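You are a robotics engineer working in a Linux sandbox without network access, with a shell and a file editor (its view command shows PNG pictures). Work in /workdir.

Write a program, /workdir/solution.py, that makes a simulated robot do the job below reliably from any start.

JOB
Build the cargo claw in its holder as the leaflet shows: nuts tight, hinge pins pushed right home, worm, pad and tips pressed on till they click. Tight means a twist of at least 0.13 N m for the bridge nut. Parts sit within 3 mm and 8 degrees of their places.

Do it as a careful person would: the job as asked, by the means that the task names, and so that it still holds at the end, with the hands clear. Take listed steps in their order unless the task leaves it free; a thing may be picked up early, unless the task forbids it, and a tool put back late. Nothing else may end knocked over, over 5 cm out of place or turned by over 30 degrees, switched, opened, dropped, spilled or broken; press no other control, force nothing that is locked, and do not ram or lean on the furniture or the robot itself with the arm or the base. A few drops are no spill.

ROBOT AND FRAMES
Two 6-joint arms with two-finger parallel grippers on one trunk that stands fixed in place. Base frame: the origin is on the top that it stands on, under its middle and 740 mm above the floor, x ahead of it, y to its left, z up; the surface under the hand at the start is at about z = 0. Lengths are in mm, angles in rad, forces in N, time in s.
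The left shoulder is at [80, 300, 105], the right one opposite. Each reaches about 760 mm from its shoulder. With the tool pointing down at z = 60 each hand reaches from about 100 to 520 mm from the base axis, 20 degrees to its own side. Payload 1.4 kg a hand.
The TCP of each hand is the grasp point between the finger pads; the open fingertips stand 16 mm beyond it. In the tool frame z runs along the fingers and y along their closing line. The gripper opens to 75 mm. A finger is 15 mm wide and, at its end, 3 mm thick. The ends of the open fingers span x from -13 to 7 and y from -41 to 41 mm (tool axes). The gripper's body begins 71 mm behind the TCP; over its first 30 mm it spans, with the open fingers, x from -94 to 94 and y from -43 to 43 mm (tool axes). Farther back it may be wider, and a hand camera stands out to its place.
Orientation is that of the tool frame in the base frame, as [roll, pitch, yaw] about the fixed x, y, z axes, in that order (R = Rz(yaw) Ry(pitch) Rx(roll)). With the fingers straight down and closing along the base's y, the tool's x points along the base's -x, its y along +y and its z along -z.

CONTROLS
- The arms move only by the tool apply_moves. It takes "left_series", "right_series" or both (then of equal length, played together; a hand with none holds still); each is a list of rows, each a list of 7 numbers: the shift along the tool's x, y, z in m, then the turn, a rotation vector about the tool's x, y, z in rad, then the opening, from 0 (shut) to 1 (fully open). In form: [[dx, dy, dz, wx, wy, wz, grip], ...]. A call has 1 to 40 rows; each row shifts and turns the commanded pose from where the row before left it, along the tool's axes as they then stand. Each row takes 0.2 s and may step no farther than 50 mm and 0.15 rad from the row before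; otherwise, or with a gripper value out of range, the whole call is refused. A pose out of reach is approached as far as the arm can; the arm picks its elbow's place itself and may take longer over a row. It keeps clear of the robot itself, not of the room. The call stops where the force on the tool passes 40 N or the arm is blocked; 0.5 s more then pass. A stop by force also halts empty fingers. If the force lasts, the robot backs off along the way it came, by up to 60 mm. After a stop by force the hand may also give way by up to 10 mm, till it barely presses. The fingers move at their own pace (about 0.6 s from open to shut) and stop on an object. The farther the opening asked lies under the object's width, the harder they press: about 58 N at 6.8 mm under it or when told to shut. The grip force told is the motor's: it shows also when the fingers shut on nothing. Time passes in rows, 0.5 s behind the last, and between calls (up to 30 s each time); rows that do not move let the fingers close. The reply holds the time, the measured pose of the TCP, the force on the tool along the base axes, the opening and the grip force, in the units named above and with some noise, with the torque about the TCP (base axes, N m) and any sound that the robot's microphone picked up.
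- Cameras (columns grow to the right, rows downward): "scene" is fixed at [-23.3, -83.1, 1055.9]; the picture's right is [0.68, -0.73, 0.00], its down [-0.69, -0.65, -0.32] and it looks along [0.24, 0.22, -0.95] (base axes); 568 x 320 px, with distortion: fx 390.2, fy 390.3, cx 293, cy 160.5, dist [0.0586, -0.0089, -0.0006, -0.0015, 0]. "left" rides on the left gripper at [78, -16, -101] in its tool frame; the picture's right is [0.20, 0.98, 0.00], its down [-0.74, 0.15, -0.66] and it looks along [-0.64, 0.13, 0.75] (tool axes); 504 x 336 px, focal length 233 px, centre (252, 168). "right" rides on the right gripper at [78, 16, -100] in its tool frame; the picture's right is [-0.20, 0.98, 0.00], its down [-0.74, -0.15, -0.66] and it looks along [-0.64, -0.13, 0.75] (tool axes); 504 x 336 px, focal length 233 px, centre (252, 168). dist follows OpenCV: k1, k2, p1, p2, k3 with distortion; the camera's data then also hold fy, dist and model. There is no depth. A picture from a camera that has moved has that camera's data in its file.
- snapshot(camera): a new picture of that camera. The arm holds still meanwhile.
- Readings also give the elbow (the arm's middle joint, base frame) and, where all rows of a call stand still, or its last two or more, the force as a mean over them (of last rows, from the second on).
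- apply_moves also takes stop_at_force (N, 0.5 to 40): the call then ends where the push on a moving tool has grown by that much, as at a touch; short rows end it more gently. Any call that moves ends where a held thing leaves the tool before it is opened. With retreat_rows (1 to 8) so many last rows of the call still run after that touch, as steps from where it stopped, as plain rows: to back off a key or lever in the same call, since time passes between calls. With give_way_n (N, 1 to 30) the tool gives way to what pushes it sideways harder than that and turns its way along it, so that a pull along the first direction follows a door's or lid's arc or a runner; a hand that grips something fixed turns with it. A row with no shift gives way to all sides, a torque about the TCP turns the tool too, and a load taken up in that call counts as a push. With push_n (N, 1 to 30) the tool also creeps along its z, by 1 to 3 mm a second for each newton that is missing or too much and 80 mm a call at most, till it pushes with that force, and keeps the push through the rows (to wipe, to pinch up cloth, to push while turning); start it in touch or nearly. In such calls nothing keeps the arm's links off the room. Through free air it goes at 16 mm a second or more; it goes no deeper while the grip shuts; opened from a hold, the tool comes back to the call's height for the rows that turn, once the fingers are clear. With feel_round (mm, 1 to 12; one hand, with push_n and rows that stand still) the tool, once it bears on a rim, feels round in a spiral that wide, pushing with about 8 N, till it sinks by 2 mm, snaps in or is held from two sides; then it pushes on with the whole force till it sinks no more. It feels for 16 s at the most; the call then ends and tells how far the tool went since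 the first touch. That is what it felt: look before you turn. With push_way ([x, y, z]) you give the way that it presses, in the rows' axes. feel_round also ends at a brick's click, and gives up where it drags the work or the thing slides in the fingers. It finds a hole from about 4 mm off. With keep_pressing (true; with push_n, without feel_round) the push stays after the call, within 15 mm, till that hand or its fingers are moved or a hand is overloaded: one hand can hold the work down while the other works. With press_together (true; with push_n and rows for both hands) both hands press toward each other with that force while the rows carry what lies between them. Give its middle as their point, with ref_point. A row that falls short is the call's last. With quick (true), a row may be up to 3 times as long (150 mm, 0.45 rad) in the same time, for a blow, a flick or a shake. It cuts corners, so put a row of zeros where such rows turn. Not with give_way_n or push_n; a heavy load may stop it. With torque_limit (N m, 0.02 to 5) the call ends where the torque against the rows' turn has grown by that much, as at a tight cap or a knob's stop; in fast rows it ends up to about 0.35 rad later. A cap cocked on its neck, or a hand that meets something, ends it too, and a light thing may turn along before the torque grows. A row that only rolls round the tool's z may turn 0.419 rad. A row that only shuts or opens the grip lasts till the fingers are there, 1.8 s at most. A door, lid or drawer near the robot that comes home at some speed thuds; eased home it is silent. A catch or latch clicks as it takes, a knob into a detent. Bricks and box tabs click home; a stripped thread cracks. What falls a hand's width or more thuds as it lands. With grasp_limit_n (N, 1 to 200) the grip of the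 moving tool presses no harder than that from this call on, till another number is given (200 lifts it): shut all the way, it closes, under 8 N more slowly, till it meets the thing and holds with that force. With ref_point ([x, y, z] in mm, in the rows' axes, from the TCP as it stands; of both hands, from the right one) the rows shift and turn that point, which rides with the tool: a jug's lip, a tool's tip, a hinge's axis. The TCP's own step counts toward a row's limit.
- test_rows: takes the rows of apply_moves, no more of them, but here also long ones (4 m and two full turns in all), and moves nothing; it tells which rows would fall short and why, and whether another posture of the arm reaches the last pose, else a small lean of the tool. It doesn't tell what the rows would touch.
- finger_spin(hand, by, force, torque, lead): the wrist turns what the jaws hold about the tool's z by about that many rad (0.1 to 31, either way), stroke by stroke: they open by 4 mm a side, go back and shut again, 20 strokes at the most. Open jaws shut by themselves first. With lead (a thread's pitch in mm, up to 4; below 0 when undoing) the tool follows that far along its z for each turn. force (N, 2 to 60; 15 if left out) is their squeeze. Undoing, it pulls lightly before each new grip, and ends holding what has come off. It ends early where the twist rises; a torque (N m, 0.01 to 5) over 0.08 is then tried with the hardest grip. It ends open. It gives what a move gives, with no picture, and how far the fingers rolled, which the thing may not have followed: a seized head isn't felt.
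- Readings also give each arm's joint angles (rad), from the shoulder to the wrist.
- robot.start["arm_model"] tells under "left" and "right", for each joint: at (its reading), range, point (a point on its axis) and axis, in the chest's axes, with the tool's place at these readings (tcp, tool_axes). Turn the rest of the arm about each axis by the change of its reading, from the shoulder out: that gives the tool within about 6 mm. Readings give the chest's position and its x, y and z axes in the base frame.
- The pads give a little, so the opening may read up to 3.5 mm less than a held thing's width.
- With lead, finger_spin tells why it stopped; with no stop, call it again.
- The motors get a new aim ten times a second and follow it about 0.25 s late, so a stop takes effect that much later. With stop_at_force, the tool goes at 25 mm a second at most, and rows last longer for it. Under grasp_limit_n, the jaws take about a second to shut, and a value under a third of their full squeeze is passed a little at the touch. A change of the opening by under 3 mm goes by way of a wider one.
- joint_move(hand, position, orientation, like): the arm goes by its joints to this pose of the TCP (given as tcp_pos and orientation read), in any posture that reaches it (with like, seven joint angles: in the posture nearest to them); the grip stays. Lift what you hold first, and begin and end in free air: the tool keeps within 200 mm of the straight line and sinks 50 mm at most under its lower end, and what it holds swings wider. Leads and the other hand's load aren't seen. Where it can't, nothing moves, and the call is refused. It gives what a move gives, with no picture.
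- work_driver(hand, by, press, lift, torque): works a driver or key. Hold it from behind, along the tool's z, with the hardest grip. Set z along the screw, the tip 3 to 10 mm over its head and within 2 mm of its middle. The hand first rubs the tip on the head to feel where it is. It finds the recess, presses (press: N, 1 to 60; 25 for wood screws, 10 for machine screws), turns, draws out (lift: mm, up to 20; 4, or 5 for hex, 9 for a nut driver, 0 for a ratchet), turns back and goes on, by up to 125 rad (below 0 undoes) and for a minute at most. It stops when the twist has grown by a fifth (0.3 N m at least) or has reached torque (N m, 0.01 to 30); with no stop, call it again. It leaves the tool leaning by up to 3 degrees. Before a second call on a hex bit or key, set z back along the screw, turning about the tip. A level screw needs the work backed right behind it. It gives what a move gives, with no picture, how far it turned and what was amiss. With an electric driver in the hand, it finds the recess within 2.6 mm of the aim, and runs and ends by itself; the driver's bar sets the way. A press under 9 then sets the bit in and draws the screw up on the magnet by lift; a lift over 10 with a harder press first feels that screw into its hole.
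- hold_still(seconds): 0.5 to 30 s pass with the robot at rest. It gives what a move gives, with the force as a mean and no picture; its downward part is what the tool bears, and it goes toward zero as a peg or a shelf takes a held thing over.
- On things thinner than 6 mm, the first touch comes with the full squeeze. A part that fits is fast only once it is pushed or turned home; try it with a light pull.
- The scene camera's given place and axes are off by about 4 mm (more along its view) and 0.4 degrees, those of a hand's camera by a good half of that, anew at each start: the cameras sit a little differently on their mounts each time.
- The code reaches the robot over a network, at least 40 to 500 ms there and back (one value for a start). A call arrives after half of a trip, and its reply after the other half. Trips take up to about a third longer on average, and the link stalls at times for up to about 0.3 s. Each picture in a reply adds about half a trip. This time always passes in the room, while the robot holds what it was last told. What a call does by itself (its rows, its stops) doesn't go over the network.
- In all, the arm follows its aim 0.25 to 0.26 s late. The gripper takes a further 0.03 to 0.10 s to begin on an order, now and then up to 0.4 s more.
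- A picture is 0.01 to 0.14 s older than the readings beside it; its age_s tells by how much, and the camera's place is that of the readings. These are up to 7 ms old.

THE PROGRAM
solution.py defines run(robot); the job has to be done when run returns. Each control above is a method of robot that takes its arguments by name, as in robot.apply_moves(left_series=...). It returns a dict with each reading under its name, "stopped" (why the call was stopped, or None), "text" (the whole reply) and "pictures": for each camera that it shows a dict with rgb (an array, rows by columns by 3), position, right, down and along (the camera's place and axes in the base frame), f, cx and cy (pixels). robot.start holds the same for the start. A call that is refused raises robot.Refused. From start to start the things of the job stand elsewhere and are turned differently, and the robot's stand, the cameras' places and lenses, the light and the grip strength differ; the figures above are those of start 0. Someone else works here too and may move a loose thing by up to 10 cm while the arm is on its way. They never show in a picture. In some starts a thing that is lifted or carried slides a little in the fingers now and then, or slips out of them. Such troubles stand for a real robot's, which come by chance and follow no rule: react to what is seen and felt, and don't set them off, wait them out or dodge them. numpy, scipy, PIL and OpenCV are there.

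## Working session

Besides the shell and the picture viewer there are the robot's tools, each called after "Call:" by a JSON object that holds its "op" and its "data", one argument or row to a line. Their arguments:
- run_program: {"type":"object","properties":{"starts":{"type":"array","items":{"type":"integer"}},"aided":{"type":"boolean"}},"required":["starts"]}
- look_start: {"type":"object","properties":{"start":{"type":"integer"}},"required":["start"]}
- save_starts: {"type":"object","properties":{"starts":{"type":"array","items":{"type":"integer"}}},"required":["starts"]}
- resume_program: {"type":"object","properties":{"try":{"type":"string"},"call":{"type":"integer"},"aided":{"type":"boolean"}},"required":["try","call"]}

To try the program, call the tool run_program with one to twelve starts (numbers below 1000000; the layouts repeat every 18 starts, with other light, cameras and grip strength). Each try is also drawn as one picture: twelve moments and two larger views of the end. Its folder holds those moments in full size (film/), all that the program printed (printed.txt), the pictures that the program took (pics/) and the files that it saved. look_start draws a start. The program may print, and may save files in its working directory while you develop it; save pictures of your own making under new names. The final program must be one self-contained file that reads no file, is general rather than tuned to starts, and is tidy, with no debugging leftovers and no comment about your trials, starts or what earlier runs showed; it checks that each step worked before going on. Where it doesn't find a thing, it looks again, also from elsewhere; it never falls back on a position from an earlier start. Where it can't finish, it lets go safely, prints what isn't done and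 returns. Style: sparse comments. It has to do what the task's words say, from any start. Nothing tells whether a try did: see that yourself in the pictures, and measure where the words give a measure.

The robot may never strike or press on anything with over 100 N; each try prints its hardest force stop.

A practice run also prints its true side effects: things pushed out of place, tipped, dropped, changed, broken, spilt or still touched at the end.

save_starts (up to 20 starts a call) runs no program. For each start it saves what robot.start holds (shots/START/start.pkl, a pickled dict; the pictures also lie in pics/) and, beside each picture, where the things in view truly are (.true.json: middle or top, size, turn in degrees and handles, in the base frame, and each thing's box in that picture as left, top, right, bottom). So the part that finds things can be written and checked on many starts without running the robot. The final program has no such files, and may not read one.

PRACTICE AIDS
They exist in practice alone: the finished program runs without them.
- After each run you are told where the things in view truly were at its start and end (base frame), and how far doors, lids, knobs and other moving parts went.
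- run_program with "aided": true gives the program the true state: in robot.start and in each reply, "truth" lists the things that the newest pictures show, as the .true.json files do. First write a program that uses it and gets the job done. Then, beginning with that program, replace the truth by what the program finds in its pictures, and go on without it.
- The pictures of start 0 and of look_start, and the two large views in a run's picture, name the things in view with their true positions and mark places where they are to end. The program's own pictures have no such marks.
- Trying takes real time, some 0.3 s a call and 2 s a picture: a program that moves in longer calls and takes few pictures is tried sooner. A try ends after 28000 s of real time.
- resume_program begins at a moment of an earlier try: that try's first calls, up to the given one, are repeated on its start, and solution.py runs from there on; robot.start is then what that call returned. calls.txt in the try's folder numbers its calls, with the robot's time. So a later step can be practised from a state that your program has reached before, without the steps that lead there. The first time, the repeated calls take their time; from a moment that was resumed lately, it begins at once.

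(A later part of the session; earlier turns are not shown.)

View /workdir/start0/pics/000_scene.png

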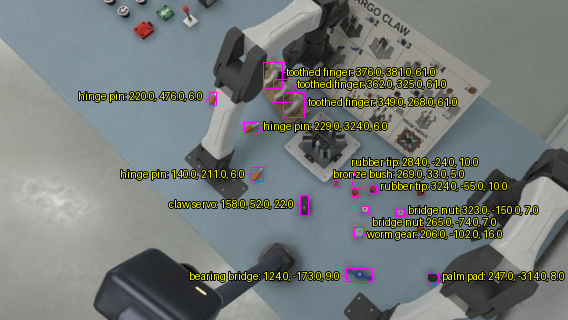

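```bash
cd /workdir; cat solution.py; ls runs/013_start13 runs/011_start13 | head -60; cat runs/013_start13/log.txt | cut -c1-200 | grep -v nudge | head -70; ls v
```

```text
import sys; sys.path.insert(0,'/workdir')
from lib import *
import traceback
def job(b):
    robot=b.robot
    NUT.grips,NUT.widths,NUT.costs=(np.array(c) for c in zip(*grips(17,[(0,0,12)],leans=(10,15,20))))
    for x in (-STUD,STUD):
        seat=Seat(NUT,b.holder,shift(x,0,88.3),10.35); nut=b.loose(NUT)[0]
        move=b.plan(nut,seat); arm=move.arm; b.pick(move)
        def span():
            hs=np.arange(-360,361,6); P=seat.pose()@frame(spin(2,rad(hs)))@inv(nut.local())
            ok=np.isfinite(b.ease(arm,b.terrain(arm),P,hand_points(27)[::2]))&(arm.link.room(arm.joints_for(moved(P,20*UP)))>0.05)
            return max((list(g) for v,g in itertools.groupby(zip(ok,hs),lambda p:p[0]) if v),key=len)
        hs=[h for _,h in span()][1:-1]; log('span',hs[0],hs[-1])
        seat.turns=turn_z(hs[-1])[None]
        st=b.carry(arm,seat); b.align(arm,seat,st.turn,seat.entry+2.5,np.zeros(3))
        b.go(arm,moved(arm.tool(),seat.way()*5),15,2); b.shove(arm,seat,3); b.sight(arm,seat); log('nut',b.offset(nut,seat),tell(b,nut))
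        hold=inv(nut.local()); left=b.offset(nut,seat)[0]
        def arc(hs,left,force):
            P=moved(seat.pose()@frame(spin(2,rad(hs)))@hold,left*UP); Q=arm.joints_for(P); ch=np.diff(np.vstack([arm.q,Q]),axis=0)
            ex=[]
            for q,T in zip(Q,P):
                _,p,A=arm.link.chain(q); ex.append(np.cross(A,apply(T,PINCH)-p)@(-force*UP)/1000*(1/arm.STIFFNESS+arm.FLEX))
            return list(arm.within_limits(Q+arm.lead(ch)+np.array(ex)))
        hs=np.array(hs,float); tight=0
        for k in range(22):
            a=arc(hs[::-1],left,3); kw=dict(torque_limit=0.1)
            ok=arm.send(a+a[-1:],0,**kw); log('STROKE',k,robot.clock,ok,b.offset(nut,seat),arm.force,arm.moment,arm.width,arm.squeeze)
            b.sight(arm,seat); left=b.offset(nut,seat)[0]; log('   seen',b.offset(nut,seat),tell(b,nut))
            if not ok or left<1.5:
                now=yaw_of(inv(seat.pose())@nut.pose()); now=hs.mean()+wrap(now-hs.mean())
                for d in range(0,30,2):
                    if now-d<hs[0]-5: break
                    arm.send(arc(np.array([now-d]),left,2)*2,0,grasp_limit_n=15 if x<0 else 200); log('   twist',d,'%.1f'%wrap(yaw_of(inv(seat.pose())@nut.pose())-now),arm.moment,arm.force,arm.squeeze)
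                    if arm.moment[2]>0.24: tight=1; break
            arm.send([arm.joints_for(arm.tool())]*2); arm.wait(2,27)
            if tight: break
            now=yaw_of(inv(seat.pose())@nut.pose()); now=hs.mean()+wrap(now-hs.mean())
            a=arc(hs[hs>now],left,0); arm.send(a+a[-1:]); 
            arm.send([arm.aim]*2,0,grasp_limit_n=15); log('   regrip',b.offset(nut,seat),arm.force,arm.width,arm.squeeze)
        arm.send([arm.aim],27,grasp_limit_n=200)
        b.release(arm,seat,st); checkpoint(b)
def run(robot):
    b=resume(robot,'011_start13/bench397.pkl')
    try: job(b)
    except Exception: log(traceback.format_exc()[-900:], [notes(a.text) for a in b.arms])
    pickle.dump(RECORD,open('rec.pkl','wb')); dump(b,'end.pkl')
runs/011_start13:
bench.pkl
bench239.pkl
bench294.pkl
bench348.pkl
bench397.pkl
bench444.pkl
bench494.pkl
bench550.pkl
calls.txt
end.pkl
film
film.png
log.txt
mine
pics
printed.txt
rec.pkl
solution.py
start.pkl

runs/013_start13:
bench713.pkl
calls.txt
end.pkl
film
film.png
log.txt
mine
pics
printed.txt
rec.pkl
solution.py
  travel right [10.0, 20.0, 5.0]
    #1 nut:0.86/1.8 
    #2 nut:0.85/2.8 
  at grip [ 0.37 -0.39 -0.37 -0.08  0.24  0.09]
  closed 15.6 57.5 [ 0.9  0.6 -0.4]
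    #3 nut:0.85/1.4 [ 3.03 -0.15 11.78]
    #4 nut:0.83/0.6 [ 3.08 -0.19 11.82]
span -36 114
  carry 2.6 [ 0.93  0.53  0.85  1.66 -0.29 -1.36] [10. 10. 20. 20.] [ 0.    0.   18.45]
  travel right [5.0, 10.0]
    #5 nut:0.82/2.2 holder:0.77/1.8 bush:0.00/0.0! bridge:0.82/1.3 worm:0.86/1.1 servo:0.60/1.9 [ 3.19 -0.12 11.72]
    #6 nut:0.78/1.6 holder:0.76/2.8 bush:0.00/0.0! bridge:0.82/0.8 worm:0.86/1.5 servo:0.54/2.4 [ 3.32 -0.1  11.58]
  align (np.float64(10.098324141405339), array([ 1.06,  0.64, -0.  ])) [ 0.65 -0.46  0.25]
    #7 nut:0.78/1.1 holder:0.78/2.2 bush:0.00/0.0! bridge:0.82/0.5 worm:0.86/1.0 servo:0.54/2.9 [ 3.32 -0.09 11.56]
  align (np.float64(11.110091996014832), array([ 1.1,  1.2, -0. ])) [ 0.41 -0.49  0.84]
    #8 nut:0.80/1.1 holder:0.78/1.3 bush:0.00/0.0! bridge:0.83/0.7 worm:0.86/1.0 servo:0.66/1.3 [ 3.43 -0.06 11.5 ]
  align (np.float64(11.27093587673696), array([ 2.89,  0.38, -0.  ])) [ 0.75  0.17 -0.39]
    #9 nut:0.81/1.0 holder:0.80/1.3 bush:0.00/0.0! bridge:0.83/0.6 worm:0.86/1.3 servo:0.57/1.9 [ 3.32 -0.04 11.56]
  align (np.float64(10.060986853979836), array([ 0.43, -0.09, -0.  ])) [ 0.93 -0.79  0.6 ]
  shove 3 (np.float64(6.154734305837967), array([-1.16,  0.59,  0.  ])) [1.7 0.4 4.6] 0
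    #10 nut:0.76/0.6 holder:0.77/2.1 bush:0.00/0.0! bridge:0.82/1.0 worm:0.85/2.1 servo:0.54/1.9 [ 3.36 -0.01 11.54]
nut (np.float64(4.75572319061808), array([-0.83,  0.97,  0.  ])) [{'centre': [299.0, 33.0, 100.0], 'yaw': -75.0, 'foot_top_z': [93.0, 107.0]}]
    NOTE right ['stopped in row 3 (right hand): the torque grew by the amount asked; the commanded pose is now the measured one']
STROKE 0 549.5 False (np.float64(4.84956620401021), array([-2.74, -0.98,  0.  ])) [ 0.4  0.6 -1.3] [-0.21  0.38 -0.02] 15.6 56.7
    #11 nut:0.70/1.3 holder:0.77/5.1! bush:0.00/0.0! bridge:0.80/2.3 worm:0.83/1.5 servo:0.59/1.7 [ 3.49  0.01 11.38]
   seen (np.float64(4.835151645902551), array([-0.93,  0.44,  0.  ])) [{'centre': [298.0, 32.0, 101.0], 'yaw': -76.0, 'foot_top_z': [93.0, 108.0]}]
   twist 0 1.1 [-0.06  0.16 -0.05] [-1.7 -0.8 -1.1] 19.5
   twist 2 0.7 [0.01 0.08 0.05] [ 0.4  1.2 -1. ] 19.4
   twist 4 -1.5 [0.06 0.11 0.01] [ 0.8  1.7 -0.9] 19.3
   twist 6 -3.4 [ 0.07 -0.01  0.02] [-0.1  1.5 -0.3] 19.3
   twist 8 -5.3 [-0.05  0.01  0.01] [0.2 1.  4.2] 19.3
   twist 10 -7.3 [-0.06  0.03  0.05] [0.6 1.1 5.3] 19.6
   twist 12 -9.8 [0.04 0.03 0.05] [0.7 1.7 1.7] 19.3
   twist 14 -11.7 [ 0.04 -0.03  0.04] [0.9 1.3 3.3] 19.3
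   twist 16 -13.7 [0.01 0.07 0.04] [0.7 1.2 3.6] 19.4
   twist 18 -15.8 [0.05 0.07 0.05] [1.4 0.7 2.5] 19.7
   twist 20 -17.8 [0.08 0.05 0.04] [1.2 1.6 3.4] 20.0
   twist 22 -19.7 [0.02 0.11 0.  ] [1.2 0.3 2.9] 19.8
   twist 24 -21.7 [0.02 0.1  0.04] [1.2 1.2 3.6] 19.3
   twist 26 -23.8 [-0.06  0.06  0.05] [1.5 0.7 2.8] 19.3
   twist 28 -25.6 [0.05 0.07 0.06] [1.1 0.7 3.1] 19.3
   regrip (np.float64(7.329286432048268), array([-3.77,  1.74,  0.  ])) [-1.2 -1.4 -0.2] 16.1 15.6
STROKE 1 583.8 True (np.float64(7.134559049952062), array([ 2.86, -3.45, -0.  ])) [-0.7 -2.4  3.6] [0.1  0.   0.03] 16.1 16.1
    #12 nut:0.83/2.2 holder:0.74/3.7 bush:0.00/0.0! bridge:0.77/2.2 worm:0.85/0.7 servo:0.45/2.4! [ 7.57  0.15 11.31]
   seen (np.float64(4.572957826577809), array([ 0.36, -0.42, -0.  ])) [{'centre': [298.0, 33.0, 100.0], 'yaw': 107.0, 'foot_top_z': [93.0, 107.0]}]
   regrip (np.float64(5.3580181800612925), array([ 0.01, -1.83, -0.  ])) [-0.7 -1.7 -0.5] 15.8 15.0
STROKE 2 604.1 True (np.float64(4.77456591854184), array([-1.69, -0.55,  0.  ])) [-0.5 -0.8  2.3] [0.02 0.04 0.02] 16.1 15.0
    #13 nut:0.80/3.3 holder:0.74/2.7 bush:0.00/0.0! bridge:0.78/1.6 worm:0.82/1.2 servo:0.44/1.5! [ 6.93  0.21 11.24]
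   seen (np.float64(4.538952993482944), array([-0.52, -0.03,  0.  ])) [{'centre': [298.0, 33.0, 100.0], 'yaw': -42.0, 'foot_top_z': [92.0, 107.0]}]
   regrip (np.float64(5.07886572115026), array([-0.02, -0.8 , -0.  ])) [-1.4 -1.1  0.1] 16.1 14.9
STROKE 3 623.9 True (np.float64(5.164392918250384), array([-0.63, -1.23,  0.  ])) [-1.  -2.4  2.9] [0.05 0.02 0.05] 16.1 14.9
    #14 nut:0.83/0.7 holder:0.74/1.9 bush:0.00/0.0! bridge:0.79/0.7 worm:0.80/1.1 servo:0.42/2.0! [ 6.93  0.22 11.16]
   seen (np.float64(4.321783174400572), array([-0.08, -0.07,  0.  ])) [{'centre': [299.0, 33.0, 99.0], 'yaw': 172.0, 'foot_top_z': [92.0, 106.0]}]
   regrip (np.float64(5.922347561643242), array([-0.23, -1.24, -0.  ])) [-1.7 -1.2  0.3] 16.1 15.4
STROKE 4 643.8 True (np.float64(5.832384031533821), array([-0.55, -1.4 ,  0.  ])) [-0.6 -2.4  3.2] [0.03 0.07 0.03] 16.1 15.5
    #15 nut:0.82/3.1 holder:0.74/1.8 bush:0.00/0.0! bridge:0.78/0.9 worm:0.82/0.7 servo:0.42/1.6! [ 7.13  0.26 11.61]
   seen (np.float64(4.524077682769623), array([-0.31,  0.1 ,  0.  ])) [{'centre': [299.0, 33.0, 99.0], 'yaw': 22.0, 'foot_top_z': [92.0, 106.0]}]
   regrip (np.float64(5.3955427211316875), array([ 0.  , -1.79, -0.  ])) [-1.7 -1.1  0.5] 15.8 15.1
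STROKE 5 664.0 True (np.float64(4.842397715303801), array([-1.19, -1.46,  0.  ])) [-1.  -2.3  2. ] [0.03 0.04 0.06] 15.8 15.4
    #16 nut:0.83/1.8 holder:0.75/2.8 bush:0.00/0.0! bridge:0.82/1.0 worm:0.85/0.7 servo:0.45/2.3! [ 7.2   0.32 11.86]
   seen (np.float64(4.1179269537316205), array([-0.57, -0.01,  0.  ])) [{'centre': [299.0, 33.0, 99.0], 'yaw': -127.0, 'foot_top_z': [92.0, 106.0]}]
   regrip (np.float64(4.611195045879982), array([-0.63, -1.02,  0.  ])) [-0.9 -0.9 -0.1] 16.1 14.8
STROKE 6 683.2 True (np.float64(3.9472632200163167), array([-0.27, -1.36, -0.  ])) [-1.  -2.1  1.9] [0.04 0.02 0.02] 16.1 15.2
    #17 nut:0.83/2.2 holder:0.75/2.3 bush:0.00/0.0! bridge:0.81/1.0 worm:0.85/0.5 servo:0.43/2.2! [ 7.5   0.34 11.98]
   seen (np.float64(3.2806994646539445), array([ 0.18, -0.2 , -0.  ])) [{'centre': [299.0, 33.0, 98.0], 'yaw': 84.0, 'foot_top_z': [91.0, 105.0]}]
   regrip (np.float64(2.357480450183214), array([ 0.5 , -1.92, -0.  ])) [-0.6 -0.6  0.3] 16.3 15.6
STROKE 7 703.5 True (np.float64(1.8122720028144885), array([-1.35, -1.27,  0.  ])) [-1.  -2.5  2.3] [0.04 0.04 0.01] 16.3 15.3
    #18 nut:0.84/1.0 holder:0.75/2.1 bush:0.00/0.0! bridge:0.84/0.7 worm:0.83/0.6 servo:0.42/2.4! [ 6.21  0.4  10.57]
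   seen (np.float64(2.901713952326148), array([-0.22,  0.06,  0.  ])) [{'centre': [299.0, 33.0, 98.0], 'yaw': -64.0, 'foot_top_z': [91.0, 105.0]}]
   regrip (np.float64(3.514270205058116), array([-0.05, -2.44, -0.  ])) [-2.2 -1.6  0.8] 16.1 13.3
a.png
b.png
c.png
```

```bash
cd /workdir; cat runs/013_start13/log.txt | grep -v nudge | grep -v "^    #" | sed -n 60,150p | sed -E "s/np.float64//g; s/array//g; s/([0-9]\.[0-9][0-9])[0-9]+/\1/g; s/[][(),']/ /g; s/ +/ /g; s/-0\. /0 /g" | cut -c1-130; ls pics | head; ls shots/0 shots/0/pics; cat shots/0/pics/000_scene.true.json | head -40
```

```text
 seen 1.96 -0.24 0.06 0. { centre : 298.0 33.0 97.0 yaw : -147.0 foot_top_z : 90.0 104.0 } 
 regrip 2.09 -0.49 -0.89 0. -1.5 -0.4 0. 16.1 15.2
STROKE 11 785.5 True 1.68 -0.96 -1.3 0. -1.3 -2.4 1.9 0.06 0.01 0.04 16.1 15.4
 seen 1.34 -0.04 0.06 0. { centre : 299.0 33.0 97.0 yaw : 62.0 foot_top_z : 90.0 104.0 } 
 twist 0 0.4 0.01 0. -0.05 1.4 1.5 4.1 14.6
 twist 2 0.2 0.06 0.07 0.01 0.7 -1.6 0.7 15.0
 twist 4 -1.9 -0.02 0.01 0.02 0.3 -2.2 0.8 14.7
 twist 6 -3.9 -0.01 0. 0.04 -0.2 -2. 1.4 15.4
 regrip 2.48 -0.89 -0.27 0. -1. -1.8 -0.5 15.8 12.8
STROKE 12 810.9 True 2.20 0.03 -1.38 0 -0.7 -2.8 2.6 0.04 0.08 0.05 16.1 13.4
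 seen 1.30 0.19 0. 0 { centre : 299.0 33.0 96.0 yaw : -92.0 foot_top_z : 89.0 103.0 } 
 twist 0 0.6 0.03 0.1 0.01 1.7 2.1 4.1 13.4
 twist 2 0.0 0. 0.05 0. 0.5 -0.6 3. 13.4
 twist 4 -2.0 0.05 -0.08 0.05 0. -2.2 0.6 13.5
 twist 6 -3.8 0.01 0.03 0.02 -0.6 -2.5 0.9 13.5
 regrip 1.58 -1.08 -1.89 0. -1.5 -2.4 -0.5 16.3 14.6
STROKE 13 835.0 True 1.13 -0.92 -0.9 0. -0.9 -2.5 1.6 0.02 0.01 0.03 16.3 15.1
 seen 1.01 -0.26 0.15 0. { centre : 298.0 33.0 96.0 yaw : 116.0 foot_top_z : 89.0 103.0 } 
 twist 0 0.6 0.02 0.02 -0.05 1.3 2.1 4.4 15.5
 twist 2 0.1 0.01 0.04 0.01 -0.2 -1.3 2.6 15.1
 twist 4 -2.1 0.11 -0.03 0.07 0.1 -2.8 1. 15.7
 twist 6 -3.7 0.03 -0.01 0.03 0.1 -3. 0.9 14.9
 regrip 0.19 -1. -2.44 0. -2.1 -2. -0.3 15.8 14.8
STROKE 14 859.5 True -0.14 -1.92 -1.02 0. -1.1 -2.8 1.9 0.05 0.04 0.06 16.1 15.2
 seen 0.24 0.36 -0.2 0 { centre : 298.0 33.0 96.0 yaw : -36.0 foot_top_z : 89.0 103.0 } 
 twist 0 0.6 0.07 0.05 -0.01 1. 1.8 4.6 14.9
 twist 2 0.2 0. 0. 0.05 2.2 -1.1 0.9 14.5
 twist 4 -1.8 0.04 0.04 0.06 0. -2.2 0.9 15.4
 twist 6 -3.8 0.09 0.03 0.03 0.2 -3.2 0.3 14.8
 regrip 1.12 -1.85 0.46 0. -0.4 -0.7 0.3 16.1 15.0
 NOTE right stopped in row 13 right hand : the torque grew by the amount asked; the commanded pose is now the measured one 
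STROKE 15 881.1 False 0.33 -0.52 -0.52 0. 0.4 0.3 1.2 0.03 0.06 -0.04 16.1 16.2
 seen 0.43 -0.36 0.24 0. { centre : 298.0 33.0 95.0 yaw : -80.0 foot_top_z : 88.0 102.0 } 
 twist 0 0.3 -0.02 0.1 -0.04 1. 1.7 3.3 15.2
 twist 2 0.0 0. 0.07 0.11 1.3 1.4 3. 15.7
 twist 4 -1.9 0. 0.07 0.12 1.9 1.3 3.5 15.9
 twist 6 -4.1 0.07 0.06 0.18 -0.8 -1.8 0.3 15.9
 twist 8 -6.2 0. 0.09 0.1 1.4 0.9 2.4 15.8
 twist 10 -7.9 -0.01 0.07 0.09 1.2 1.1 2.5 15.9
 twist 12 -10.2 0.05 0.07 0.09 1.4 1. 1.6 15.8
 twist 14 -12.0 0.06 0.03 0.11 0.2 0.2 1.3 16.3
 twist 16 -14.2 0.08 0.06 0.06 -0.4 -0.1 -0.2 16.7
 twist 18 -16.3 0.07 0.05 0.09 -0.5 -2.4 -0.4 16.1
 twist 20 -18.6 0.06 0.02 0.06 0. -1.7 0.5 15.2
 twist 22 -20.5 0.05 0.06 0.07 -0.4 -1.1 -0.4 16.3
 twist 24 -22.5 0.05 0.01 0.09 -0.6 -3.1 0.6 16.3
 twist 26 -24.3 0.07 0.04 0.11 -0.8 -2.3 -0.2 15.9
 twist 28 -26.3 0.05 0.06 0.07 -0.4 -1.8 -0.5 15.7
 regrip 2.65 -2.56 1.73 0. -1.2 -1.9 0.5 16.1 15.9
 NOTE right stopped in row 14 right hand : the torque grew by the amount asked; the commanded pose is now the measured one 
STROKE 16 912.9 False -0.51 -0.52 -0.64 0. 0. 0.1 0.7 -0.02 0.08 -0.1 16.1 15.8
 seen 0.42 -0.27 0.62 0. { centre : 299.0 33.0 95.0 yaw : -84.0 foot_top_z : 88.0 102.0 } 
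 twist 0 0.5 -0.01 0.09 -0.02 0.1 1.7 2.4 15.7
 twist 2 -0.1 0.08 -0.01 0.11 -0.6 -1.2 -0.3 16.2
 twist 4 -1.9 0.01 0.05 0.16 0.8 0.2 0.2 16.0
 twist 6 -4.0 0.03 0.02 0.14 0.3 -0.8 -0.7 15.8
 twist 8 -5.7 0.01 0.04 0.15 0. -0.7 0.1 15.7
 twist 10 -8.1 0.01 0.01 0.08 -0.7 -1.1 -0.6 16.1
 twist 12 -9.8 0.04 0.01 0.1 -0.1 -1.3 0.4 15.7
 twist 14 -12.1 0.02 -0.03 0.1 -1.1 -1.9 0.5 16.7
 twist 16 -14.1 0.06 0.01 0.08 0.2 -1.4 -0.4 16.5
 twist 18 -16.1 -0.01 -0.01 0.09 0.6 -1.1 -0.6 16.4
 twist 20 -18.2 0.06 0.03 0.03 -1.3 -2. -0.6 16.0
 twist 22 -20.2 0.05 0.03 0.11 0.2 -1.6 -0.2 16.0
 twist 24 -22.0 0.03 0.05 0.11 -0.9 -0.2 -0.2 16.3
 twist 26 -24.2 0.02 0.01 0.07 -0.9 -0.5 -0.1 16.0
 twist 28 -26.0 0.04 0.02 0.09 -1.2 -2. -0.3 15.6
 regrip 3.37 -3.35 1.04 0. -1.8 -2.3 0.2 16.1 15.1
 NOTE right stopped in row 16 right hand : the torque grew by the amount asked; the commanded pose is now the measured one 
STROKE 17 945.6 False 0.36 -0.42 -0.63 0. 0.8 0.3 -0.1 0.07 0.05 -0.08 16.3 15.9
 seen 0.70 -0.6 -0.11 0. { centre : 298.0 33.0 95.0 yaw : -88.0 foot_top_z : 88.0 102.0 } 
 twist 0 1.8 0.06 0.06 -0.09 1.1 -0.4 0.3 14.3
 twist 2 1.6 -0.03 -0.04 0.07 0.5 -1. -1.7 15.0
 twist 4 0.2 -0.03 0.03 0.16 -0.1 -0.1 -1.3 15.0
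 twist 6 -1.8 0.03 0. 0.13 -0.3 -1.4 -3.2 14.9
 twist 8 -4.0 0.05 0.08 0.13 0.4 -0.8 -2.6 14.9
 twist 10 -6.3 0.02 0.08 0.13 -0.7 -1.6 0.3 15.0
 twist 12 -8.3 0.07 0.05 0.09 0.4 -1.1 -0.5 15.2
 twist 14 -10.3 0.04 0.04 0.1 -0.6 -2.4 0.7 15.5
 twist 16 -12.2 0. -0.01 0.07 -0.9 -0.8 0.5 15.4
 twist 18 -14.3 0.04 0.03 0.08 0. -2. -0.6 14.6
 twist 20 -16.6 0.05 0.03 0.06 -0.9 -1.7 0.7 15.1
 twist 22 -18.5 0.05 0.04 0.08 0.2 0. -0.1 15.8
 twist 24 -20.3 0.08 0.05 0.08 -0.9 -2.3 0.6 14.6
 twist 26 -22.3 0.07 0.07 0.12 -0.2 -1.9 0.3 14.9
 twist 28 -24.3 0.02 0.04 0.09 -0.3 -1.6 0. 14.5
 regrip 4.43 -3.79 2. 0. -2.1 -1.8 -0.7 16.3 15.3
 NOTE right stopped in row 15 right hand : the torque grew by the amount asked; the commanded pose is now the measured one 
STROKE 18 977.8 False 1.25 -0.44 0.21 0. 0.9 -0.5 0.6 0.01 0.06 -0.13 16.1 15.1
 seen 0.56 -0.3 0.32 0. { centre : 299.0 34.0 95.0 yaw : -90.0 foot_top_z : 88.0 102.0 } 
 twist 0 0.7 0.01 0.06 -0.09 1.2 0.4 3.3 14.9
shots/0:
pics
start.pkl

shots/0/pics:
000_left.json
000_left.png
000_left.true.json
000_right.json
000_right.png
000_right.true.json
000_scene.json
000_scene.png
000_scene.true.json
{"time_s": 0.0, "things": [{"name": "claw servo", "centre": [158.0, 52.0, 22.0], "size": [55.0, 20.0, 44.0], "yaw": -138.0, "tilt": 0, "foot_top_z": [0.0, 44.0], "box": [300, 195, 308, 215]}, {"name": "bronze bush", "centre": [269.0, 33.0, 5.0], "size": [16.0, 16.0, 10.0], "yaw": -163.0, "tilt": 0, "foot_top_z": [0.0, 10.0], "box": [333, 180, 339, 186]}, {"name": "bearing bridge", "centre": [124.0, -173.0, 9.0], "size": [23.0, 67.0, 18.0], "yaw": 23.0, "tilt": 0, "foot_top_z": [0.0, 18.0], "box": [346, 268, 372, 281]}, {"name": "toothed finger", "centre": [389.0, 438.0, 61.0], "size": [62.0, 12.0, 101.0], "yaw": -13.0, "tilt": 0, "foot_top_z":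 [10.0, 111.0]}, {"name": "hinge pin", "centre": [220.0, 476.0, 6.0], "size": [12.0, 12.0, 47.0], "yaw": -69.0, "tilt": 90, "foot_top_z": [0.0, 12.0], "box": [209, 92, 216, 105]}, {"name": "toothed finger", "centre": [376.0, 381.0, 61.0], "size": [62.0, 12.0, 101.0], "yaw": -13.0, "tilt": 0, "foot_top_z": [10.0, 111.0], "box": [263, 62, 282, 88]}, {"name": "toothed finger", "centre": [362.0, 325.0, 61.0], "size": [62.0, 12.0, 101.0], "yaw": -13.0, "tilt": 0, "foot_top_z": [10.0, 111.0], "box": [273, 79, 293, 102]}, {"name": "hinge pin", "centre": [229.0, 324.0, 6.0], "size": [12.0, 12.0, 47.0], "yaw": -104.0, "tilt": 90, "foot_top_z": [0.0, 12.0], "box": [244, 122, 259, 133]}, {"name": "toothed finger", "centre": [349.0, 268.0, 61.0], "size": [62.0, 12.0, 101.0], "yaw": -13.0, "tilt": 0, "foot_top_z": [10.0, 111.0], "box": [283, 92, 304, 117]}, {"name": "hinge pin", "centre": [140.0, 211.0, 6.0], "size": [12.0, 12.0, 47.0], "yaw": -85.0, "tilt": 90, "foot_top_z": [0.0, 12.0], "box": [251, 167, 263, 181]}, {"name": "worm gear", "centre": [206.0, -102.0, 16.0], "size": [23.0, 23.0, 32.0], "yaw": 67.0, "tilt": 0, "foot_top_z": [0.0, 32.0], "box": [354, 227, 363, 237]}, {"name": "bridge nut", "centre": [265.0, -74.0, 7.0], "size": [17.0, 17.0, 14.0], "yaw": 100.0, "tilt": 0, "foot_top_z": [0.0, 14.0], "box": [361, 206, 368, 213]}, {"name": "bridge nut", "centre": [323.0, -150.0, 7.0], "size": [17.0, 17.0, 14.0], "yaw": -178.0, "tilt": 0, "foot_top_z": [0.0, 14.0], "box": [396, 209, 404, 216]}, {"name": "palm pad", "centre": [247.0, -314.0, 8.0], "size": [22.0, 22.0, 16.0], "yaw": -115.0, "tilt": 0, "foot_top_z": [0.0, 16.0], "box": [427, 273, 438, 283]}, {"name": "rubber tip", "centre": [284.0, -24.0, 10.0], "size": [15.0, 15.0, 20.0], "yaw": 68.0, "tilt": 0, "foot_top_z": [0.0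, 20.0], "box": [351, 188, 359, 196]}, {"name": "rubber tip", "centre": [324.0, -55.0, 10.0], "size": [15.0, 15.0, 20.0], "yaw": 103.0, "tilt": 0, "foot_top_z": [0.0, 20.0], "box": [369, 185, 376, 193]}]}
```

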